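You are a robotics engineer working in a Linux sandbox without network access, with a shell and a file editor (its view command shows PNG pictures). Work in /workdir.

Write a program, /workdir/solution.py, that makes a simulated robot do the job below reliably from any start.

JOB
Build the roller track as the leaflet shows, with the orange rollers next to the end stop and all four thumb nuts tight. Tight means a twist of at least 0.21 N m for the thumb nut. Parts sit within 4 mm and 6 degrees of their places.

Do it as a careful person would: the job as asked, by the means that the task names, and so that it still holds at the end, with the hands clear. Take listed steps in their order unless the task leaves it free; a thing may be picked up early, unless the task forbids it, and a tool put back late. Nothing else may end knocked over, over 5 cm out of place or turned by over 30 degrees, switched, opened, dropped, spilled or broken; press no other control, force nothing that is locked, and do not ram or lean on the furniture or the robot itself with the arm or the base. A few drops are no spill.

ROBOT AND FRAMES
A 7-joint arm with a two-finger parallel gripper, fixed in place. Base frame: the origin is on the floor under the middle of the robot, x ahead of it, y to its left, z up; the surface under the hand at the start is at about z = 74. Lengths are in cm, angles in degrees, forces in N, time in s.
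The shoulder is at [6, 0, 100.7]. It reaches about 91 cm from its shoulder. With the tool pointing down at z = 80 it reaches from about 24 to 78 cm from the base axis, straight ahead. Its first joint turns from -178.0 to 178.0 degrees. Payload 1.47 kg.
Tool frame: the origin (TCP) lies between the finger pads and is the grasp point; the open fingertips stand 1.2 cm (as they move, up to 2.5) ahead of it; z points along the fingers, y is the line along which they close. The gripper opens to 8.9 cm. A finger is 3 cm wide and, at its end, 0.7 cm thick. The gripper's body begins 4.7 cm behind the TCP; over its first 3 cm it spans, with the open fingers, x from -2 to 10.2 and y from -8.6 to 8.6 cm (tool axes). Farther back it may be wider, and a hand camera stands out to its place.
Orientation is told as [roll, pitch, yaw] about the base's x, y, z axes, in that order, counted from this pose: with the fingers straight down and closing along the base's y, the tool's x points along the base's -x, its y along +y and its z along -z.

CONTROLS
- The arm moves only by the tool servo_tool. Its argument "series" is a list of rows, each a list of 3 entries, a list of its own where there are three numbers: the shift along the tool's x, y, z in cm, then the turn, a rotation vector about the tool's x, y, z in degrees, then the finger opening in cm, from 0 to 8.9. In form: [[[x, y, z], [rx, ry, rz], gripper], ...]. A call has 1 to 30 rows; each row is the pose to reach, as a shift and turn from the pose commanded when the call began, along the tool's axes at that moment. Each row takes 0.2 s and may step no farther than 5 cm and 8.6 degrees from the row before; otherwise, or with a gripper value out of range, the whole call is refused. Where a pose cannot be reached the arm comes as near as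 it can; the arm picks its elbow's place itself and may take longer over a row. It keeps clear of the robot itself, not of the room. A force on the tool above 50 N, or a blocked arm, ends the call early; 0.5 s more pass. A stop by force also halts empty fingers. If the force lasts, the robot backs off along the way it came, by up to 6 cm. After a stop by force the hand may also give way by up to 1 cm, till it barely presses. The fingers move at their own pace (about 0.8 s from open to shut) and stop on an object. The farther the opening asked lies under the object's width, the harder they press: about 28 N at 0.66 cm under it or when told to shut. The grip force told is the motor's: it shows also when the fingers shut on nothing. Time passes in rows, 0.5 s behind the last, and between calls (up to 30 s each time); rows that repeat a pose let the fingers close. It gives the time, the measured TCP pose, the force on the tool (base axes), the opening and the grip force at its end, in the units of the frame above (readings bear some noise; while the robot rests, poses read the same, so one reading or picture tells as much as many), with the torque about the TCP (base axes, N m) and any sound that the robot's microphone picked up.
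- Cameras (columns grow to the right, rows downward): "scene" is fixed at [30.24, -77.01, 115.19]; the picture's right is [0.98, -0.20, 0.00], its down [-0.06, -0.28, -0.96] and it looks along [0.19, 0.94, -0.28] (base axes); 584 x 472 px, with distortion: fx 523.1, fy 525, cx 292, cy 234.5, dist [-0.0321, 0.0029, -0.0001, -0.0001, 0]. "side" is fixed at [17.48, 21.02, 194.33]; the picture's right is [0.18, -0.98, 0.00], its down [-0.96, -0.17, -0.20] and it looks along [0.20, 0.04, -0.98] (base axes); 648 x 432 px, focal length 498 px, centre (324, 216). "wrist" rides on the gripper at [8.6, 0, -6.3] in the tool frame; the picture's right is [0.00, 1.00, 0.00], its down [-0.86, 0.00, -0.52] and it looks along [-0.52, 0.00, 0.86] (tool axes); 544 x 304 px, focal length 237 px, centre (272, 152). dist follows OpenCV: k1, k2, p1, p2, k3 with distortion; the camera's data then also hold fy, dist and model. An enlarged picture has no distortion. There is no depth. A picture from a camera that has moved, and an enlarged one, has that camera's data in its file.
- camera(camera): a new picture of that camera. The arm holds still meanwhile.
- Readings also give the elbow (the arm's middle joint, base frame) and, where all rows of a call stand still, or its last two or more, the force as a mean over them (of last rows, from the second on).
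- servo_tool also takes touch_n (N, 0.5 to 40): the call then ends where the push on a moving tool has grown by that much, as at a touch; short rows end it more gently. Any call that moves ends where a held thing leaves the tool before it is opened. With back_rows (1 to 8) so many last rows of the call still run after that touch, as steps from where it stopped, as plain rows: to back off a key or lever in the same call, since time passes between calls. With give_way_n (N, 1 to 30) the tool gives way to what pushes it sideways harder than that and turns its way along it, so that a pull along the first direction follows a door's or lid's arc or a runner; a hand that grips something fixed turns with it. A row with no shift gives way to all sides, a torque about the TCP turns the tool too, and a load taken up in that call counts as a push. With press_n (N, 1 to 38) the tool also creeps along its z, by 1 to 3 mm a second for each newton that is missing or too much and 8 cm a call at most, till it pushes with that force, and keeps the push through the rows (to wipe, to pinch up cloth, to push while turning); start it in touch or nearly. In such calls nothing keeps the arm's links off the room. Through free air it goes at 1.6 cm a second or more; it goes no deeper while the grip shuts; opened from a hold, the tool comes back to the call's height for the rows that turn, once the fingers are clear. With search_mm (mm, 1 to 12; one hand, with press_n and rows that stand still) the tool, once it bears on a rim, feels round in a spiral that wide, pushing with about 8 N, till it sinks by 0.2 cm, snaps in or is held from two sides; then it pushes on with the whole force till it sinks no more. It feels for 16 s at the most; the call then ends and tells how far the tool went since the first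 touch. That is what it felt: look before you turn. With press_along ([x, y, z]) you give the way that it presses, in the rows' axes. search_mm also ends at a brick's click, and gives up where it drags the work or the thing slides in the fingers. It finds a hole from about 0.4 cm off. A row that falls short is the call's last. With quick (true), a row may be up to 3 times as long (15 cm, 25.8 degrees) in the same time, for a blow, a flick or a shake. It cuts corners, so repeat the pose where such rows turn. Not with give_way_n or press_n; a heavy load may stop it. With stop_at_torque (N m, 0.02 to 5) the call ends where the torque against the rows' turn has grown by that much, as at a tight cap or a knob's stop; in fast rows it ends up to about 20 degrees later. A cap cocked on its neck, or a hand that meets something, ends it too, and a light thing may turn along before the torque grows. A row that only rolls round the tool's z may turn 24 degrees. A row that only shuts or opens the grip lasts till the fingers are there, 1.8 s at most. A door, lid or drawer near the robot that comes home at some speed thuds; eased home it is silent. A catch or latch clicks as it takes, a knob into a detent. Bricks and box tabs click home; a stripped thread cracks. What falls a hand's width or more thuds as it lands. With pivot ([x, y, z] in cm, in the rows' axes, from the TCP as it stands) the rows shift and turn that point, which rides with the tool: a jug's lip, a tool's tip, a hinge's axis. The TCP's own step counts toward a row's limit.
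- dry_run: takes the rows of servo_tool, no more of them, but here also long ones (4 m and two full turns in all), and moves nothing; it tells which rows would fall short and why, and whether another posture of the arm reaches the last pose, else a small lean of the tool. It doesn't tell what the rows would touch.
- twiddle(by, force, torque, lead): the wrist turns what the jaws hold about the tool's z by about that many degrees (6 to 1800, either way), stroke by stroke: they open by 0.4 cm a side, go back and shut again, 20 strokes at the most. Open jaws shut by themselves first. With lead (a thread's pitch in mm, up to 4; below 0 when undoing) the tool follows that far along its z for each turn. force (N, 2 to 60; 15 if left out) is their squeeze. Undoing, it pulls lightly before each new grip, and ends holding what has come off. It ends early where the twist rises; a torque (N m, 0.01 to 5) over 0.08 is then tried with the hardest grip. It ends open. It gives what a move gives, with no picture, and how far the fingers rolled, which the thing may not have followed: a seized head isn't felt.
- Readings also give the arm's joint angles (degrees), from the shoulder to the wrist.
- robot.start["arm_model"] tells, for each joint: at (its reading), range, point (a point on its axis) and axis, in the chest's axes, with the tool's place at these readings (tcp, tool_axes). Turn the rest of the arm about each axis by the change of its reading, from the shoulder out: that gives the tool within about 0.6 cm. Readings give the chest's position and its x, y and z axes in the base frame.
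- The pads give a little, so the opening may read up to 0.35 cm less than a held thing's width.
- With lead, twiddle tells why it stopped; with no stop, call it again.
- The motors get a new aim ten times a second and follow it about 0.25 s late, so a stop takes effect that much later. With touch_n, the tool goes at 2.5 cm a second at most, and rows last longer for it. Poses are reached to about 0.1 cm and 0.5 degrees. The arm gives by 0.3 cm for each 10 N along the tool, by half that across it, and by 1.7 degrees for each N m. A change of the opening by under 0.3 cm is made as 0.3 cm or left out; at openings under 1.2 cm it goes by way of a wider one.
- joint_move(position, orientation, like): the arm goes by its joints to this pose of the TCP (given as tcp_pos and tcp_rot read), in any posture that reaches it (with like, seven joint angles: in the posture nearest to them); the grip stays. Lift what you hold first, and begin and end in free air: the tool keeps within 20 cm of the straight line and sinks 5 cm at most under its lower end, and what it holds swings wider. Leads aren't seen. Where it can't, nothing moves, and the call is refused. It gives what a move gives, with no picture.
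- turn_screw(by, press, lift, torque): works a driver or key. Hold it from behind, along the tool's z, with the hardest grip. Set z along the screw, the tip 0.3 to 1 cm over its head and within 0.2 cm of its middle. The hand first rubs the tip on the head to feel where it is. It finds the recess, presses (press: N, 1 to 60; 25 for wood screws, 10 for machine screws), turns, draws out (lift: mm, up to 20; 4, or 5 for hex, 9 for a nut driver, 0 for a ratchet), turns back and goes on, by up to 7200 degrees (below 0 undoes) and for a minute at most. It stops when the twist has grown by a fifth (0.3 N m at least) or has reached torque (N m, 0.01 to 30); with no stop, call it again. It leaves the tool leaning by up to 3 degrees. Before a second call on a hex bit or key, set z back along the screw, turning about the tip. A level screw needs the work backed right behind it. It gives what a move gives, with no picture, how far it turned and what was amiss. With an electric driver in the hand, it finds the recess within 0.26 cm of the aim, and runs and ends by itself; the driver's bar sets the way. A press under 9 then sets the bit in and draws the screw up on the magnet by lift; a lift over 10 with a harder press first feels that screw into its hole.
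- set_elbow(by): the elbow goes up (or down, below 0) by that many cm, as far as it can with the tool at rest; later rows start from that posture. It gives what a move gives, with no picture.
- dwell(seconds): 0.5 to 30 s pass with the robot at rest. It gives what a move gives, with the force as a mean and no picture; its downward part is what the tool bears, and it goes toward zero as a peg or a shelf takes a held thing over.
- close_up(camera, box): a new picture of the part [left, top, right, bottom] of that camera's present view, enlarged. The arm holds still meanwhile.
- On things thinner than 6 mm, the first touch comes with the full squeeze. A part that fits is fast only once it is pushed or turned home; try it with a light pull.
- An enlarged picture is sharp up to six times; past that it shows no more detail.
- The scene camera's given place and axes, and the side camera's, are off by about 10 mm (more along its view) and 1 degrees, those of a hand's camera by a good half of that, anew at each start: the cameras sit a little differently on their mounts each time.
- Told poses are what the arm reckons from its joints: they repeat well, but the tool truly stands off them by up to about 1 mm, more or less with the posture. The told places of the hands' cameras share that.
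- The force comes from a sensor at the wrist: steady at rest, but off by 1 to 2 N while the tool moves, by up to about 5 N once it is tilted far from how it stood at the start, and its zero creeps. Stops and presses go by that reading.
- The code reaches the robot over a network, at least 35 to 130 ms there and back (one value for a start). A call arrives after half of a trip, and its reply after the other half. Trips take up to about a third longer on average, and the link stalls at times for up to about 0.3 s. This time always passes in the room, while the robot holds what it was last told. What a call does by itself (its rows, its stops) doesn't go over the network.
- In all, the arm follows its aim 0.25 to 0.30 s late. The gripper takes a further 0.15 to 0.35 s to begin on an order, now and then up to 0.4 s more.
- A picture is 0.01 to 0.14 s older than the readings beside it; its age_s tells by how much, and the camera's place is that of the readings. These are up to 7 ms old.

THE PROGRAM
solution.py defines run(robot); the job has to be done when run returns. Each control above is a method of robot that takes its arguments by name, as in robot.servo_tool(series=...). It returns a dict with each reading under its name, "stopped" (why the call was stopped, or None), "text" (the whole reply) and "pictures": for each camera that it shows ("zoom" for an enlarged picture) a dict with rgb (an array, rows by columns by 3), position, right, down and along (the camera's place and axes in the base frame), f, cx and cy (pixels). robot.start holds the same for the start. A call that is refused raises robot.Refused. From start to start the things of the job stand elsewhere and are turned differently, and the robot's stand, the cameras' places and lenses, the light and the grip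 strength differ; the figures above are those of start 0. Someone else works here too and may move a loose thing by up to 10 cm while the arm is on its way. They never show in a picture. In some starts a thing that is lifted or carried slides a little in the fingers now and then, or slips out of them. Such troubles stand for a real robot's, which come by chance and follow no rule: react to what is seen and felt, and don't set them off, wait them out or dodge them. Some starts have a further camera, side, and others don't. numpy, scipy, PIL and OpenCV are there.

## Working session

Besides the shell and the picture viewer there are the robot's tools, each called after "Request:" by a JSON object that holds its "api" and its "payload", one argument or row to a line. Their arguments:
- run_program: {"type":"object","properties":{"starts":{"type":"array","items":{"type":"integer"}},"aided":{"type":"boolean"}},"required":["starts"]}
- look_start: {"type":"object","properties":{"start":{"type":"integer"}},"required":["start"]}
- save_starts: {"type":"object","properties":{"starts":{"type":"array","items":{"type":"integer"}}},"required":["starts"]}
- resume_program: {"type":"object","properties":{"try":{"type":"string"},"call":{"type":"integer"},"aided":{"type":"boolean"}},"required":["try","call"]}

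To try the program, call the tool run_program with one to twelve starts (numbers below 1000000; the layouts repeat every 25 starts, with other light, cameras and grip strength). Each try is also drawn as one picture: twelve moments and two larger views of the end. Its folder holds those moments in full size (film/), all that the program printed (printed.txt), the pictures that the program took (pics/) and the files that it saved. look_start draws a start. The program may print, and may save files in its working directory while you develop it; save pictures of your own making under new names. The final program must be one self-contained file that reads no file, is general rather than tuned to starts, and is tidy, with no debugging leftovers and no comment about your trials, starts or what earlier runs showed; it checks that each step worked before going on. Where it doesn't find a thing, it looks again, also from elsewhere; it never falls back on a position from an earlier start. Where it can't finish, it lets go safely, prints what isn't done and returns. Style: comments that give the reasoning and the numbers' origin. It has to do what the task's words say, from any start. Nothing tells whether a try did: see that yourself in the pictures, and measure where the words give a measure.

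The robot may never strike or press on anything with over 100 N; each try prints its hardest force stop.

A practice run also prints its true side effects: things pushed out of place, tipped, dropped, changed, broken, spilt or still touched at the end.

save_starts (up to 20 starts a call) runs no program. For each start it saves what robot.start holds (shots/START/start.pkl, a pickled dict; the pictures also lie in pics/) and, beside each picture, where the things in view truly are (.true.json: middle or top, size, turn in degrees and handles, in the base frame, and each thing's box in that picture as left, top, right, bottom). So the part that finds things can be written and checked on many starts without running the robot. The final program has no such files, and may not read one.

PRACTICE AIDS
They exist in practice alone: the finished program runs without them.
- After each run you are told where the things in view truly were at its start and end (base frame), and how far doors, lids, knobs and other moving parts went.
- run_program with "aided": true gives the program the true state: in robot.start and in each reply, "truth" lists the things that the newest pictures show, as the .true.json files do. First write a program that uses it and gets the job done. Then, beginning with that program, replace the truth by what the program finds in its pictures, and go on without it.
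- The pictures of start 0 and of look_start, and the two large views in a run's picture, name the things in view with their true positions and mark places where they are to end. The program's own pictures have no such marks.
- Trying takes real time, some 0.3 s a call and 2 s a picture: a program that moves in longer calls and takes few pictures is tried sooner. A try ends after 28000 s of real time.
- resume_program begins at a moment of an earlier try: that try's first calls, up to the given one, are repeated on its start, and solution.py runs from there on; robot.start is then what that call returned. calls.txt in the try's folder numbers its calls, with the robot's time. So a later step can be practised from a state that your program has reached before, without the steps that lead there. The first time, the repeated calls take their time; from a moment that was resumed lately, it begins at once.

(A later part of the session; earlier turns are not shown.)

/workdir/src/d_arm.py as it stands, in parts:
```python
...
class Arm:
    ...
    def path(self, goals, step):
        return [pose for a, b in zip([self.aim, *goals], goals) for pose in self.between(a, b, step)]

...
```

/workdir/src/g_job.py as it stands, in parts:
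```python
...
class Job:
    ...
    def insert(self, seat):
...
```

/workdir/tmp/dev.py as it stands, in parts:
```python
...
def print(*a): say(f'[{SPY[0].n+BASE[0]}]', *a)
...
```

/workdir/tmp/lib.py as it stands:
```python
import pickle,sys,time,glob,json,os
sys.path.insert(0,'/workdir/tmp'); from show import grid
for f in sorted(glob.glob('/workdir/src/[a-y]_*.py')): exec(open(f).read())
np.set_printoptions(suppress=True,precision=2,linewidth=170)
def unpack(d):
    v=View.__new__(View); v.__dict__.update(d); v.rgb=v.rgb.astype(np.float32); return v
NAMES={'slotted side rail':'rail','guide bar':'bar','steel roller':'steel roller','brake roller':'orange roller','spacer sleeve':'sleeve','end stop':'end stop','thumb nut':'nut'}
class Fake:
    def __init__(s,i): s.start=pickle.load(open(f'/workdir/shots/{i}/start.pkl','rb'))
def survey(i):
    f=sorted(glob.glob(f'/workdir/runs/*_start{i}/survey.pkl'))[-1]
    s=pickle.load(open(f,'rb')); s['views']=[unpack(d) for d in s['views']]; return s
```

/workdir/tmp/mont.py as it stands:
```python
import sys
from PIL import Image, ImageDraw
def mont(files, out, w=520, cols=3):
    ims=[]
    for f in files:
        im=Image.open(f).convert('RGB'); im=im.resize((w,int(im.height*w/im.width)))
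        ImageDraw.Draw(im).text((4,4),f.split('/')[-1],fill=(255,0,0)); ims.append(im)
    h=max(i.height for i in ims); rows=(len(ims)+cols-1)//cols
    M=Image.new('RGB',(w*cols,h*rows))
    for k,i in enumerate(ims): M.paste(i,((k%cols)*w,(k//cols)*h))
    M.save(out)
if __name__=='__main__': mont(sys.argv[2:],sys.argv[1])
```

Request:
{"api": "run_program", "payload": {
  "starts": [275,278,284,286],
  "aided": true
}}

```text
start 275: the program ran to its end; ended at 1635 s after 964 calls; force stops 0; side effects: none; picture: runs/068_start275/film.png
truly, at the start (base frame, cm): slotted side rail middle [22.8, 70.9, 75.8], turned 40.0 degrees; guide bar middle [25.1, 54.0, 74.8], turned 46.0 degrees; slotted side rail middle [26.9, 48.7, 75.8], turned 47.0 degrees; guide bar middle [22.5, 60.8, 74.8], turned 44.0 degrees; steel roller middle [69.9, -10.3, 76.2], turned 0.0 degrees; steel roller middle [74.0, -0.3, 76.2], turned 0.0 degrees; steel roller middle [76.1, 4.6, 76.2], turned 0.0 degrees; steel roller middle [80.2, 14.6, 76.2], turned 0.0 degrees; brake roller middle [71.9, -5.3, 76.2], turned 0.0 degrees; brake roller middle [78.1, 9.6, 76.2], turned 0.0 degrees; spacer sleeve middle [20.8, 28.8, 75.5], turned -58.0 degrees; spacer sleeve middle [37.2, 15.3, 75.5], turned -129.0 degrees; spacer sleeve middle [34.8, 25.6, 75.5], turned 39.0 degrees; spacer sleeve middle [54.3, 6.1, 75.5], turned -62.0 degrees; end stop middle [47.7, 7.7, 77.1], turned -44.0 degrees; thumb nut middle [20.0, 34.0, 74.8], turned 136.0 degrees
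truly, at the end (base frame, cm): slotted side rail middle [45.2, 25.5, 76.6], turned -45.0 degrees; guide bar middle [57.3, 37.5, 82.2], turned -45.0 degrees; slotted side rail middle [57.3, 37.5, 76.6], turned -45.0 degrees; guide bar middle [45.2, 25.4, 82.2], turned -45.0 degrees; steel roller middle [43.1, 39.7, 77.5], turned -45.0 degrees; steel roller middle [46.4, 36.4, 77.5], turned -45.0 degrees; steel roller middle [49.6, 33.2, 77.5], turned -45.0 degrees; steel roller middle [53.0, 30.0, 77.5], turned -45.0 degrees; brake roller middle [56.2, 26.7, 77.5], turned -45.0 degrees; brake roller middle [59.3, 23.4, 77.5], turned -45.0 degrees; spacer sleeve middle [34.6, 36.1, 79.9], turned -131.0 degrees; spacer sleeve middle [67.9, 26.9, 79.9], turned -98.0 degrees; spacer sleeve middle [46.7, 48.1, 79.9], turned 25.0 degrees; spacer sleeve middle [55.9, 14.9, 79.9], turned -174.0 degrees; end stop middle [61.8, 20.9, 77.9], turned -45.0 degrees; thumb nut middle [34.6, 36.1, 84.5], turned -74.0 degrees
  NOW []
[75] Trouble: the rail is no longer where it was
[301] ['heard: thud']
DROP sleeve 6/26 [ -8.61 -14.88]
[302] Trouble: dropped
  NOW [('sleeve', [-7.3, -15.6, 0.7], 1)]
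[342] ['heard: thud']
DROP sleeve 15/23 [21.  -0.6]
[343] Trouble: dropped
  NOW [('sleeve', [19.3, 2.2, 0.2], 0)]
[396] ['heard: thud']
DROP sleeve 8/17 [-17.84 -17.86]
[397] Trouble: dropped
  NOW [('sleeve', [-18.7, -20.2, 0.7], 1)]
[435] Trouble: the sleeve is not where it was
  NOW [('sleeve', [19.3, 2.1, 0.2], 0)]
  FETCH sleeve [19.3   2.13  0.2 ] [22.  -5.   0.2] cpu1.6
[535] ['heard: thud']
DROP sleeve 22/38 [  0.87 -14.  ]
[536] Trouble: dropped
  NOW [('sleeve', [-2.9, -14.0, 0.7], 1)]
[631] ['heard: thud']
DROP nut 20/23 [-15.    8.5]
[632] Trouble: dropped
  NOW [('nut', [-22.0, 4.2, 0.0], 1)]
[683] ['heard: thud']
DROP nut 14/28 [ 19.51 -14.  ]
[684] Trouble: dropped
  NOW [('nut', [16.3, 2.1, 1.5], 0)]
[728] ['heard: thud']
DROP nut 20/27 [-19.73 -14.  ]
[729] Trouble: dropped
  NOW [('nut', [-19.7, -14.0, 0.0], 1)]
[778] Trouble: the nut is not where it was
  NOW []
[813] Trouble: the nut is not where it was
  NOW []
[851] Trouble: the nut is not where it was
  NOW []
[891] Trouble: the nut is not where it was
  NOW []
[925] Trouble: the nut is not where it was
  NOW []
[960] Trouble: the nut is not where it was
[960] Stopped: six tries at one step have failed
[964] Not done: fit nut

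start 278: the program ran to its end; ended at 1873 s after 997 calls; force stops 0; side effects: none; picture: runs/068_start278/film.png
truly, at the start (base frame, cm): slotted side rail middle [71.2, 29.6, 75.8], turned -1.0 degrees; guide bar middle [64.0, 40.4, 74.8], turned 0.0 degrees; slotted side rail middle [75.9, 34.7, 75.8], turned -179.0 degrees; guide bar middle [68.5, 51.9, 74.8], turned 28.0 degrees; steel roller middle [56.9, -33.2, 76.2], turned 0.0 degrees; steel roller middle [67.6, -31.7, 76.2], turned 0.0 degrees; steel roller middle [73.0, -31.0, 76.2], turned 0.0 degrees; steel roller middle [83.7, -29.5, 76.2], turned 0.0 degrees; brake roller middle [62.3, -32.4, 76.2], turned 0.0 degrees; brake roller middle [78.4, -30.2, 76.2], turned 0.0 degrees; spacer sleeve middle [48.1, -3.0, 75.5], turned -176.0 degrees; spacer sleeve middle [61.7, -15.6, 75.5], turned 156.0 degrees; spacer sleeve middle [59.9, 23.7, 75.5], turned 38.0 degrees; spacer sleeve middle [68.4, -14.5, 75.5], turned -103.0 degrees; end stop middle [55.3, -11.1, 77.1], turned 11.0 degrees; thumb nut middle [51.8, 23.1, 74.8], turned 15.0 degrees
truly, at the end (base frame, cm): slotted side rail middle [82.0, 6.0, 76.6], turned 90.0 degrees; guide bar middle [82.1, 6.0, 82.2], turned 90.0 degrees; slotted side rail middle [65.0, 5.9, 76.6], turned -90.0 degrees; guide bar middle [65.0, 6.0, 82.2], turned 90.0 degrees; steel roller middle [73.4, 17.4, 77.5], turned -90.0 degrees; steel roller middle [73.5, 12.8, 77.5], turned -90.0 degrees; steel roller middle [73.6, 8.2, 77.5], turned -90.0 degrees; steel roller middle [73.6, 3.7, 77.5], turned -90.0 degrees; brake roller middle [73.4, -1.0, 77.5], turned -90.0 degrees; brake roller middle [73.5, -5.6, 77.5], turned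 -90.0 degrees; spacer sleeve middle [82.0, -9.1, 79.9], turned -85.0 degrees; spacer sleeve middle [65.1, 21.0, 79.9], turned -159.0 degrees; spacer sleeve middle [65.0, -9.0, 79.9], turned 55.0 degrees; spacer sleeve middle [82.1, 21.0, 79.9], turned -164.0 degrees; end stop middle [73.4, -9.1, 77.9], turned 90.0 degrees; thumb nut middle [51.8, 23.1, 74.8], turned 15.0 degrees
  NOW []
[272] ['heard: thud']
DROP sleeve 12/22 [-21.    -3.08]
[273] Trouble: dropped
  NOW [('sleeve', [-27.5, 2.9, 0.2], 0)]
DROP sleeve 18/20 [15.   8.5]
[318] Trouble: dropped
  NOW []
[399] Trouble: the sleeve does not go in
  NOW [('sleeve', [8.9, -25.2, 0.8], 1)]
[464] Trouble: the sleeve does not go in
  NOW [('sleeve', [8.8, -25.4, 0.8], 1)]
[531] Trouble: the sleeve does not go in
  NOW [('sleeve', [8.8, -25.6, 0.7], 1), ('sleeve', [19.7, 3.3, 0.2], 0)]
  FETCH sleeve [-27.49   2.87   0.2 ] [-24.   -5.    0.2] cpu1.2
[684] ['heard: thud']
DROP sleeve 21/25 [-16.62 -10.33]
[685] Trouble: dropped
  NOW [('sleeve', [22.0, -20.0, 0.0], 0), ('sleeve', [-29.2, -16.5, 0.7], 1)]
[753] ['heard: thud']
DROP sleeve 12/17 [ 18.24 -12.17]
[754] Trouble: dropped
  NOW [('sleeve', [18.9, -13.9, 0.7], 1)]
DROP nut 24/26 [-15.    8.5]
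[861] Trouble: dropped
  NOW []
[930] Trouble: the nut does not go in
  NOW [('nut', [-17.2, -21.7, 0.0], 1), ('nut', [-15.9, 5.7, 0.8], 1)]
  FETCH nut [-15.95   5.64   0.8 ] None cpu0.6
[973] Trouble: the nut cannot be gripped as its place needs
  NOW [('nut', [-16.0, 5.6, 0.8], 1)]
  FETCH nut [-15.93   5.64   0.8 ] None cpu0.6
[980] Trouble: the nut cannot be gripped as its place needs
  NOW [('nut', [-15.9, 5.6, 0.8], 1)]
  FETCH nut [-15.93   5.64   0.8 ] None cpu0.6
[987] Trouble: the nut cannot be gripped as its place needs
  NOW [('nut', [-15.9, 5.6, 0.8], 1)]
  FETCH nut [-15.94   5.66   0.8 ] None cpu0.6
[994] Trouble: the nut cannot be gripped as its place needs
[994] Stopped: six tries at one step have failed
[997] Not done: fit nut, fit nut, fit nut, fit nut

start 284: the program ran to its end; ended at 1014 s after 656 calls; force stops 0; side effects: track sleeve1 on the floor; picture: runs/068_start284/film.png
truly, at the start (base frame, cm): slotted side rail middle [60.7, 12.1, 75.8], turned 1.0 degrees; guide bar middle [65.2, 43.5, 74.8], turned 13.0 degrees; slotted side rail middle [62.7, 19.6, 75.8], turned 0.0 degrees; guide bar middle [54.8, 32.6, 74.8], turned -179.0 degrees; steel roller middle [47.3, -43.0, 76.2], turned 0.0 degrees; steel roller middle [58.0, -42.5, 76.2], turned 0.0 degrees; steel roller middle [63.4, -42.2, 76.2], turned 0.0 degrees; steel roller middle [74.2, -41.7, 76.2], turned 0.0 degrees; brake roller middle [52.6, -42.8, 76.2], turned 0.0 degrees; brake roller middle [68.8, -41.9, 76.2], turned 0.0 degrees; spacer sleeve middle [46.1, -10.7, 75.5], turned -143.0 degrees; spacer sleeve middle [74.1, 26.4, 75.5], turned -170.0 degrees; spacer sleeve middle [58.1, -29.8, 75.5], turned 133.0 degrees; spacer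 sleeve middle [40.7, -6.0, 75.5], turned -50.0 degrees; end stop middle [43.8, -21.1, 77.1], turned -174.0 degrees; thumb nut middle [40.7, 13.2, 74.8], turned 167.0 degrees
truly, at the end (base frame, cm): slotted side rail middle [72.1, -9.1, 76.6], turned -90.0 degrees; guide bar middle [65.2, 43.5, 74.8], turned 13.0 degrees; slotted side rail middle [55.0, -9.1, 76.6], turned -90.0 degrees; guide bar middle [54.8, 32.6, 74.8], turned -179.0 degrees; steel roller middle [63.5, 2.4, 77.5], turned -90.0 degrees; steel roller middle [63.6, -2.2, 77.5], turned -90.0 degrees; steel roller middle [63.6, -6.7, 77.5], turned -90.0 degrees; steel roller middle [63.5, -11.4, 77.5], turned -90.0 degrees; brake roller middle [63.4, -16.0, 77.5], turned -90.0 degrees; brake roller middle [63.4, -20.5, 77.5], turned -90.0 degrees; spacer sleeve middle [72.1, 6.0, 79.9], turned -127.0 degrees; spacer sleeve middle [62.6, 23.1, 0.9], turned 56.0 degrees; spacer sleeve middle [66.0, -36.7, 75.9], turned 74.0 degrees; spacer sleeve middle [72.0, -24.1, 79.9], turned -50.0 degrees; end stop middle [63.4, -24.0, 77.9], turned -90.0 degrees; thumb nut middle [40.7, 13.2, 74.8], turned 167.0 degrees
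  NOW []
[275] ['heard: thud']
DROP sleeve 21/24 [-15.    8.5]
[276] Trouble: dropped
  NOW [('sleeve', [-16.0, 1.3, 1.5], 1)]
[347] ['heard: thud']
DROP sleeve 20/25 [17.4   4.86]
[348] Trouble: dropped
  NOW [('sleeve', [-34.0, -14.0, 0.2], 0)]
[462] ['heard: thud, thud, thud']
DROP sleeve 18/21 [-15.   -8.5]
[463] Trouble: dropped
  NOW []
[513] Trouble: the sleeve is not where it was
  NOW []
[547] Trouble: the sleeve is not where it was
  NOW []
[584] Trouble: the sleeve is not where it was
  NOW []
[619] Trouble: the sleeve is not where it was
  NOW []
[652] Trouble: the sleeve is not where it was
[652] Stopped: six tries at one step have failed
[656] Not done: fit sleeve, fit sleeve, fit bar, fit bar, fit nut, fit nut, fit nut, fit nut

start 286: the program ran to its end; ended at 1469 s after 853 calls; force stops 0; side effects: none; picture: runs/068_start286/film.png
truly, at the start (base frame, cm): slotted side rail middle [55.1, 8.0, 75.8], turned -3.0 degrees; guide bar middle [51.8, 20.1, 74.8], turned 0.0 degrees; slotted side rail middle [59.5, 14.6, 75.8], turned 6.0 degrees; guide bar middle [61.8, 29.7, 74.8], turned 173.0 degrees; steel roller middle [45.3, -45.3, 76.2], turned 0.0 degrees; steel roller middle [55.6, -48.7, 76.2], turned 0.0 degrees; steel roller middle [60.7, -50.3, 76.2], turned 0.0 degrees; steel roller middle [71.0, -53.7, 76.2], turned 0.0 degrees; brake roller middle [50.4, -47.0, 76.2], turned 0.0 degrees; brake roller middle [65.8, -52.0, 76.2], turned 0.0 degrees; spacer sleeve middle [36.4, -19.9, 75.5], turned 122.0 degrees; spacer sleeve middle [37.6, -14.7, 75.5], turned -85.0 degrees; spacer sleeve middle [60.3, -34.7, 75.5], turned 44.0 degrees; spacer sleeve middle [33.7, -38.1, 75.5], turned 56.0 degrees;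 end stop middle [37.3, -31.9, 77.1], turned -86.0 degrees; thumb nut middle [42.8, -2.2, 74.8], turned 21.0 degrees
truly, at the end (base frame, cm): slotted side rail middle [67.0, -14.0, 76.6], turned -90.0 degrees; guide bar middle [67.0, -14.0, 82.2], turned -90.0 degrees; slotted side rail middle [50.0, -14.0, 76.6], turned -90.0 degrees; guide bar middle [50.0, -14.1, 82.2], turned 90.0 degrees; steel roller middle [58.6, -2.5, 77.5], turned -90.0 degrees; steel roller middle [58.6, -7.1, 77.5], turned -90.0 degrees; steel roller middle [58.6, -11.7, 77.5], turned -90.0 degrees; steel roller middle [58.5, -16.3, 77.5], turned -90.0 degrees; brake roller middle [58.5, -20.9, 77.5], turned -90.0 degrees; brake roller middle [58.5, -25.5, 77.5], turned -90.0 degrees; spacer sleeve middle [67.0, -29.0, 79.9], turned -151.0 degrees; spacer sleeve middle [50.0, -29.0, 79.9], turned -133.0 degrees; spacer sleeve middle [67.1, 1.0, 79.9], turned 106.0 degrees; spacer sleeve middle [50.1, 1.0, 79.9], turned 135.0 degrees; end stop middle [58.5, -29.1, 77.9], turned -90.0 degrees; thumb nut middle [68.7, 12.9, 75.4], turned 64.0 degrees
  NOW []
[292] ['heard: thud']
DROP sleeve 23/30 [-19.8    1.22]
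[293] Trouble: dropped
  NOW [('sleeve', [-22.1, 0.6, 0.2], 0)]
[348] ['heard: thud']
DROP sleeve 22/28 [18.6   3.04]
[349] Trouble: dropped
  NOW [('sleeve', [21.1, -0.5, 0.7], 1)]
[398] Trouble: the sleeve is no longer where it was
[417] ['heard: thud']
DROP sleeve 7/36 [ 27.35 -21.35]
[418] Trouble: dropped
  NOW [('sleeve', [31.6, -22.6, 0.7], 1)]
DROP sleeve 4/19 [ 23.78 -20.13]
[494] Trouble: dropped
  NOW [('sleeve', [23.7, -20.2, 0.7], 1)]
[587] ['heard: thud']
DROP nut 13/25 [-21.    -7.49]
[588] Trouble: dropped
  NOW [('nut', [-26.9, 10.2, 0.7], 0)]
[631] ['heard: thud']
DROP nut 6/28 [  7.81 -14.95]
[632] Trouble: dropped
  NOW [('nut', [23.7, -3.7, 0.0], 1)]
DROP nut 6/27 [ -0.21 -14.55]
[672] Trouble: dropped
  NOW [('nut', [6.0, -11.1, 0.0], 1)]
[684] Trouble: the nut is not where it was
  NOW [('nut', [6.0, -11.1, 0.0], 1)]
[724] Trouble: the nut is not where it was
  NOW [('nut', [6.0, -11.1, 0.0], 1)]
[767] Trouble: the nut is not where it was
  NOW [('nut', [6.0, -11.0, 0.0], 1)]
[807] Trouble: the nut is not where it was
  NOW [('nut', [6.0, -11.1, 0.0], 1)]
[850] Trouble: the nut is not where it was
[850] Stopped: six tries at one step have failed
[853] Not done: fit nut, fit nut
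```

```bash
cd /workdir; grep -n -A32 "DROP sleeve 18/20" runs/068_start278/log.txt | cut -c1-200; echo; grep -n -A14 "DROP nut 24/26" runs/068_start278/log.txt | cut -c1-200; ls runs/068_start286/pics | grep png | tail -170 | head -30 | tr '\n' ' '; ls runs/068_start275/film runs/068_start286/film
```

```text
294:SAY DROP sleeve 18/20 [15.   8.5]
295-SAY [318] Trouble: dropped
296-  #319 t614 servo 4  p[15.06  8.26 14.35] F[0.0, -0.4, 0.6] M[0.06, 0.02, 0.01] w3.28 g0.0 J[-6, 57, -4, 47, 6, 61, -9] 
297-  #320 t617 servo 7  p[15.05  7.31 18.23] F[-0.2, -0.4, 0.6] M[0.05, -0.01, 0.01] w3.28 g0.0 J[-6, 53, -4, 48, 5, 64, -9] 
298-  #322 t620 servo 13  p[15.04  4.35 18.06] F[-0.4, -0.9, 1.1] M[0.12, 0.04, 0.07] w3.28 g0.0 J[-7, 33, -1, 91, 10, 26, -16] 
299-  #327 t624 servo 13  p[15.15  4.33 30.29] F[-0.4, -0.7, 1.1] M[0.09, 0.03, 0.06] w3.28 g0.0 J[-7, 27, -2, 78, 8, 44, -12] 
300-MEASURE sleeve fitted [-0.09  0.06 -0.7 ] [0. 0. 0.] q0.42 4 TRUE[-1.27 -0.94 -0.17] yaw145.0 tilt8
301-  #332 t628 servo 10  p[14.57  4.42 29.34] F[-0.4, -1.0, 0.9] M[0.13, 0.01, 0.08] w0.75 g0.0 J[-3, 27, -5, 80, 4, 42, -2] 
302-RECOGNISE 18 cpu0.7
303-  #337 t633 servo 17  p[41.04 -0.11 34.21] F[-0.4, -0.9, 1.0] M[0.12, 0.02, 0.07] w0.75 g0.1 J[-31, 43, -1, 45, 18, 66, -36] 
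304-  #342 t638 servo 20  p[ 5.03 -0.14 34.25] F[-0.5, -1.0, 1.0] M[0.14, 0.01, 0.08] w0.75 g0.2 J[1, 16, 0, 89, -1, 44, 2] 
305-  #347 t643 servo 19  p[-29.79  -2.18  33.98] F[-0.6, -1.0, 1.2] M[0.12, 0.02, 0.09] w0.75 g0.1 J[32, 34, 2, 63, -22, 54, 42] 
306-  #352 t647 servo 15  p[-26.88 -21.07  34.16] F[-0.4, -0.8, 1.2] M[0.11, 0.03, 0.06] w0.75 g0.1 J[37, -1, 5, 107, -26, 52, 54] 
307-  #357 t652 servo 19  p[  5.08 -23.05  34.22] F[-0.4, -0.7, 1.1] M[0.09, 0.03, 0.05] w0.75 g0.1 J[27, -32, -22, 136, -20, 45, 16] 
308-  #362 t657 servo 19  p[ 37.05 -21.06  34.17] F[-0.4, -0.8, 1.0] M[0.1, 0.02, 0.07] w0.75 g0.0 J[48, -23, -77, 111, -8, 48, -30] 
309-LEAFLET [-3.92 20.93 -0.8 ] [ 0.    0.   -1.28] 0.7938144329896907
310-RECOGNISE 18 cpu3.2
311-SAY   NOW []
312-==== sleeve [15.   8.5  5.1]
313-STATE 366
314-  #367 t663 set_e 0 {'by': 30} p[ 37.07 -20.97  34.23] F[-0.4, -1.0, 1.0] M[0.12, 0.02, 0.07] w0.75 g0.1 J[38, -12, -73, 110, 8, 48, -41] out of reach, approached as far as the arm can: row 1
315-  #368 t664 set_e 0 {'by': 30} p[ 37.1  -20.99  34.2 ] F[-0.6, -1.1, 1.1] M[0.12, 0.01, 0.08] w0.75 g0.1 J[10, -4, -48, 110, 20, 50, -49] out of reach, approached as far as the arm can: row 1
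316-  #369 t669 servo 21  p[ 0.44 -4.05 40.21] F[-0.4, -1.0, 1.3] M[0.13, 0.05, 0.08] w3.16 g0.1 J[23, 9, -20, 89, 4, 52, -3] 
317-  #370 t671 joint 0  p[ 0.46 -4.1  40.24] F[-0.4, -0.9, 1.2] M[0.12, 0.03, 0.07] w3.16 g0.0 J[5, 8, 0, 89, 0, 52, 0] 
318-  #371 t672 servo 4  p[ 0.49 -4.09 40.2 ] F[-0.5, -0.9, 1.1] M[0.12, 0.02, 0.07] w3.16 g0.1 J[6, 8, 0, 89, 0, 52, 0] 
319-  #372 t677 servo 19  p[  9.07 -26.75  14.24] F[-0.3, -0.6, 0.8] M[0.09, -0.01, 0.04] w3.16 g0.1 J[0, -16, -5, 154, -3, 23, 2] 
320-RECOGNISE 18 cpu0.6
321-PLAN sleeve at [  9.04 -25.41   0.7 ] p15 tip[ 0.43  0.   -0.09] r0/0 sw64/7 o3.2 cpu0.6
322-  #377 t683 servo 20  p[ 10.16 -26.06   6.88] F[-0.2, -0.5, 1.3] M[0.04, 0.01, 0.0] w3.16 g0.0 J[20, 3, -29, 143, 30, 32, -94] 
323-MEASURE sleeve loose [ 0.03 -0.05  0.  ] [0. 0. 0.] q1.00 TRUE[ 0.13 -0.01 -0.07] yaw-176.0 tilt0
324-  #379 t684 servo 4  p[ 10.   -25.86   6.46] F[-0.1, -0.4, 1.3] M[0.01, 0.02, 0.01] w3.16 g0.0 J[20, 4, -29, 143, 31, 32, -96] 
325-  #380 t688 servo 12 {'touch_n': 5} p[  9.23 -25.46   2.99] F[0.1, -0.5, 1.1] M[0.04, 0.04, 0.02] w3.16 g0.0 J[19, 11, -25, 142, 41, 29, -103] 
326-  #381 t690 servo 4  p[  9.24 -25.47   3.  ] F[0.0, -0.4, 1.2] M[0.03, 0.03, 0.02] w1.97 g28.4 J[18, 11, -25, 142, 42, 29, -104] 

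749:SAY DROP nut 24/26 [-15.    8.5]
750-SAY [861] Trouble: dropped
751-  #862 t1556 servo 4  p[-14.96   7.95  13.78] F[-0.4, -1.5, 0.8] M[0.21, -0.02, 0.09] w4.15 g0.1 J[15, 59, 4, 46, -11, 56, 22] 
752-  #863 t1558 servo 7  p[-14.96   6.63  17.52] F[-0.3, -1.4, 0.8] M[0.2, -0.01, 0.08] w4.15 g0.0 J[15, 53, 4, 51, -11, 57, 22] 
753-  #865 t1561 servo 12  p[-14.96   4.26  23.04] F[-0.5, -1.8, 1.2] M[0.23, 0.01, 0.14] w4.12 g0.1 J[17, 36, 2, 76, -16, 40, 28] 
754-  #870 t1565 servo 13  p[-14.88   4.35  34.95] F[-0.6, -1.8, 1.3] M[0.23, 0.02, 0.15] w4.15 g0.0 J[17, 36, 3, 57, -13, 58, 23] 
755-MEASURE nut fitted [-0.12  0.07 -1.76] [0. 0. 0.] q0.47 4 
756-  #875 t1569 servo 11  p[-13.83   4.51  29.42] F[-0.6, -1.7, 1.6] M[0.18, 0.03, 0.12] w0.87 g0.1 J[9, 33, 9, 72, -7, 45, 4] 
757-RECOGNISE 18 cpu1.5
758-  #880 t1576 servo 22  p[31.05 -0.21 34.14] F[-0.6, -1.5, 1.2] M[0.2, -0.01, 0.13] w0.87 g0.1 J[-25, 27, 3, 72, 13, 53, -28] 
759-  #885 t1581 servo 20  p[-4.93 -0.14 34.23] F[-0.6, -1.7, 1.0] M[0.21, -0.01, 0.14] w0.87 g0.1 J[6, 18, 5, 86, -10, 46, 16] 
760-  #890 t1586 servo 19  p[-38.29  -4.22  33.46] F[-0.7, -1.8, 1.6] M[0.21, 0.05, 0.17] w0.87 g0.2 J[38, 41, 4, 54, -28, 56, 51] 
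761-  #895 t1590 servo 14  p[-36.85 -21.14  34.27] F[-0.5, -1.8, 1.1] M[0.22, 0.02, 0.15] w0.87 g0.1 J[44, 14, 7, 88, -29, 60, 61] 
762-  #900 t1595 servo 19  p[ -4.87 -23.12  34.19] F[-0.5, -1.8, 1.1] M[0.23, 0.01, 0.15] w0.87 g0.0 J[30, -27, -11, 133, -20, 45, 30] 
763-  #905 t1600 servo 19  p[ 27.11 -21.11  34.15] F[-0.6, -1.6, 1.1] M[0.2, 0.0, 0.14] w0.87 g0.1 J[33, -27, -53, 123, -13, 45, -16] 
615_zoom.png 618_zoom.png 622_zoom.png 625_zoom.png 627_zoom.png 628_zoom.png 629_zoom.png 630_zoom.png 632_zoom.png 636_zoom.png 645_zoom.png 646_zoom.png 647_zoom.png 648_zoom.png 650_zoom.png 651_zoom.png 652_zoom.png 653_zoom.png 656_zoom.png 660_zoom.png 664_zoom.png 665_zoom.png 668_zoom.png 671_zoom.png 673_zoom.png 674_zoom.png 675_zoom.png 676_zoom.png 678_zoom.png 682_zoom.png runs/068_start275/film:
00_0s.png
01_40s.png
02_110s.png
03_176s.png
04_269s.png
05_380s.png
06_588s.png
07_808s.png
08_998s.png
09_1177s.png
10_1458s.png
11_1635s.png

runs/068_start286/film:
00_0s.png
01_43s.png
02_78s.png
03_150s.png
04_222s.png
05_312s.png
06_516s.png
07_712s.png
08_929s.png
09_1091s.png
10_1283s.png
11_1469s.png
```

View /workdir/runs/068_start275/film.png

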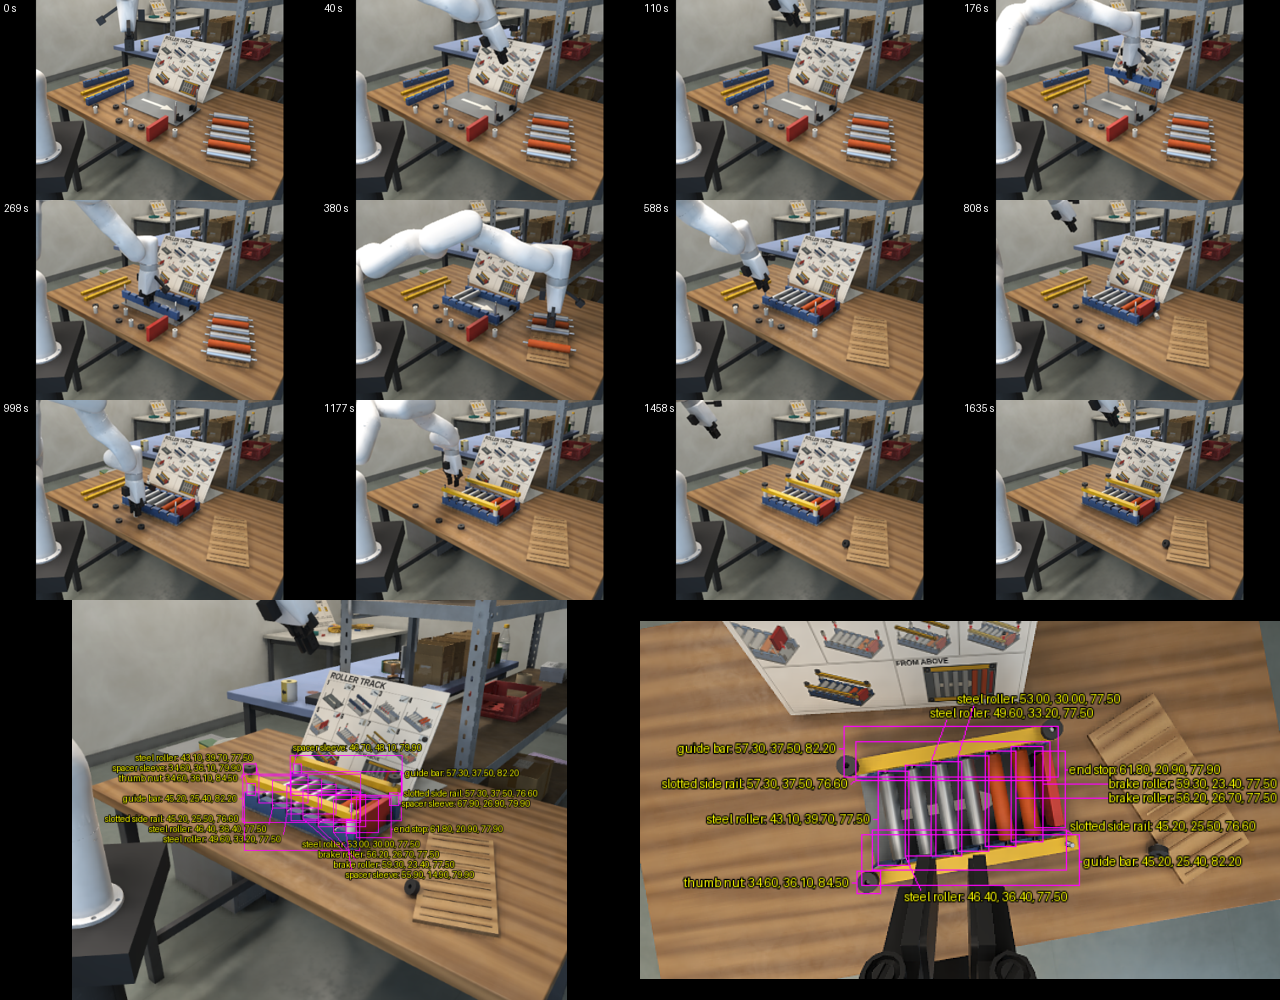

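```bash
cd /workdir; cat tmp/rep.py; grep -n -B12 "684\] Trouble" runs/068_start286/log.txt | cut -c1-170; python3 - <<'EOF'
import glob
calls=[l.split() for l in open('/workdir/runs/068_start286/calls.txt') if l[0].isdigit()]
cu=[c for c in calls if c[3]=='close_up']
pics=sorted(glob.glob('/workdir/runs/068_start286/pics/*_zoom.png'))
sel=[p for c,p in zip(cu,pics) if 675<=int(c[0])<=684]
print(len(cu),len(pics),sel)
import sys; sys.path.insert(0,'/workdir/tmp')
from mont import mont
mont(sel,'/workdir/tmp/m.png',cols=4,w=400)
EOF
```

```text
exec(open('/workdir/tmp/lib.py').read())
import re
class Replay:
    def __init__(s, run):
        s.dir = '/workdir/runs/' + run; s.i = int(run.split('start')[1])
        calls = [l.split() for l in open(s.dir + '/calls.txt') if l[0].isdigit()]
        ups = [int(c[0]) for c in calls if c[3] == 'close_up']
        pics = sorted(glob.glob(s.dir + '/pics/*_zoom.png'), key=lambda f: int(os.path.basename(f).split('_')[0]))
        ups = ups[len(ups) - len(pics):]
        s.pics = dict(zip(ups, pics)); s.log = open(s.dir + '/log.txt').read().split('\n')
        s.width = {int(m[1]): float(m[2]) for l in s.log if (m := re.match(r'  #(\d+) .* w([\d.]+) g', l))}
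        s.states = [(s.log[k-1].split('[')[0][5:].strip(), int(l.split()[1])) for k, l in enumerate(s.log) if l.startswith('STATE')]
        s.truth = {}
        for f in glob.glob(f'/workdir/shots/{s.i % 25}/pics/*.true.json'):
            T = json.load(open(f)); T = T if isinstance(T, list) else T['things']
            for t in T:
                if t['name'] in NAMES: s.truth[tuple(t['centre'])] = t
    def job(s, n):
        d = pickle.load(open(f'{s.dir}/state_{n}.pkl', 'rb'))
        class R: start = d['start']; Refused = KeyError
        job = Job(R()); job.arm.__dict__.update(d['arm']); b = job.bench
        b.plate, b.level, b.grooves = d['plate'], d['level'], d['grooves']
        for p in d['parts']:
            b.parts.append(Part(p['name'], p['pose'])); b.parts[-1].__dict__.update(p)
        b.site = d.get('site', b.plate); b.leaflet = d.get('leaflet', b.site @ frame((0, 19, -0.8))); job.seats = b.seats = leaflet_steps(b.plate); s.arm = job.arm
        for seat in b.seats:
            for p in b.parts:
                if p.fitted and p.name == seat.name and norm(p.place - seat.pose[:3,3]) < 1.2: seat.part = p
        return job
    def view(s, n):
        p = json.load(open(s.pics[n][:-3] + 'json')); p['rgb'] = cv2.imread(s.pics[n])[..., ::-1]
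        return View(p, s.arm.mount, s.arm.tool_to_camera, s.width[max(k for k in s.width if k < n)])
    def after(s, n, count): return [s.view(k) for k in sorted(s.pics) if k > n][:count] if 0 else [s.view(k) for k in [k for k in sorted(s.pics) if k > n][:count]]
    def true(s, name, place):
        T = [np.array(t['centre']) for t in s.truth.values() if NAMES[t['name']] == name]
        return min(T, key=lambda c: norm(c - place))
def draw(view, shape, pose, scale=1.5):
    im = cv2.resize(view.rgb.astype(np.uint8), None, fx=scale, fy=scale)
    for p in view.edges(shape, pose, [])[1]: cv2.circle(im, tuple(((p + 0.5) * scale).astype(int)), 1, (0, 255, 0), -1)
    return im
def show(ims, cols=2, out='/workdir/tmp/g.png'):
    ims = list(ims); h, w = ims[0].shape[:2]; ims = [cv2.resize(i, (w, h)) for i in ims]
    ims += [np.zeros_like(ims[0])] * (-len(ims) % cols)
    cv2.imwrite(out, np.vstack([np.hstack(ims[k:k+cols]) for k in range(0, len(ims), cols)])[..., ::-1])
def inhand(r):
    """(name, hold, [calls]) for each grasp of a run"""
    out=[]; last=0
    for l in r.log:
        if (m:=re.match(r'  #(\d+) ',l)): last=int(m[1])
        if (m:=re.match(r'PLAN (.*) at .* p(\S+) tip\[(.*?)\]',l)):
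            name=m[1]; p=float(m[2]); tip=np.array(m[3].split(),float)
            h=min((w[1] for w in holds(name)), key=lambda h: abs(np.degrees(np.arcsin(inv(h)[2,0]))-p)+norm(apply(inv(h),[0,0,2.5])-tip))
            out.append((name,h,[]))
        if l.startswith('INSPECT') and out:
            n=last+1
            if n in r.pics and n not in out[-1][2]: out[-1][2].append(n)
    return [o for o in out if o[2]]
635-  #672 t1217 dwell 0 {'seconds': 1} p[ -3.26 -14.12  13.44] F[0.1, 0.6, 0.0] M[-0.07, 0.02, -0.02] w3.61 g0.1 J[5, -10, -22, 143, -2, 42, -30] 
636-SAY DROP nut 6/27 [ -0.21 -14.55]
637-SAY [672] Trouble: dropped
638-  #673 t1219 servo 4  p[ -3.26 -14.12  13.44] F[0.2, 0.6, 0.0] M[-0.06, 0.03, -0.02] w4.22 g0.1 J[5, -10, -22, 143, -2, 42, -30] 
639-  #674 t1221 servo 7  p[ -3.14 -14.49  17.5 ] F[0.5, 0.6, 0.1] M[-0.08, 0.08, -0.02] w4.22 g0.1 J[4, -15, -21, 140, -4, 49, -29] 
640-  #675 t1226 servo 17  p[ -1.6  -18.36  29.32] F[0.0, 1.2, 0.7] M[-0.13, 0.04, -0.1] w0.8 g0.2 J[-12, -47, -7, 155, -9, 42, 7] 
641-RECOGNISE 19 cpu1.9
642-SAY   NOW [('nut', [6.0, -11.1, 0.0], 1)]
643-==== nut [-15.   -8.5   9. ]
644-STATE 679
645-  #680 t1232 servo 15  p[  5.9  -11.36  13.92] F[0.5, 0.9, 0.5] M[-0.11, 0.08, -0.05] w4.07 g0.1 J[-11, -5, -14, 141, -3, 28, 2] 
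646-RECOGNISE 18 cpu1.3
647:SAY [684] Trouble: the nut is not where it was
442 442 ['/workdir/runs/068_start286/pics/730_zoom.png', '/workdir/runs/068_start286/pics/731_zoom.png', '/workdir/runs/068_start286/pics/732_zoom.png', '/workdir/runs/068_start286/pics/733_zoom.png', '/workdir/runs/068_start286/pics/735_zoom.png', '/workdir/runs/068_start286/pics/736_zoom.png', '/workdir/runs/068_start286/pics/737_zoom.png', '/workdir/runs/068_start286/pics/738_zoom.png']
```

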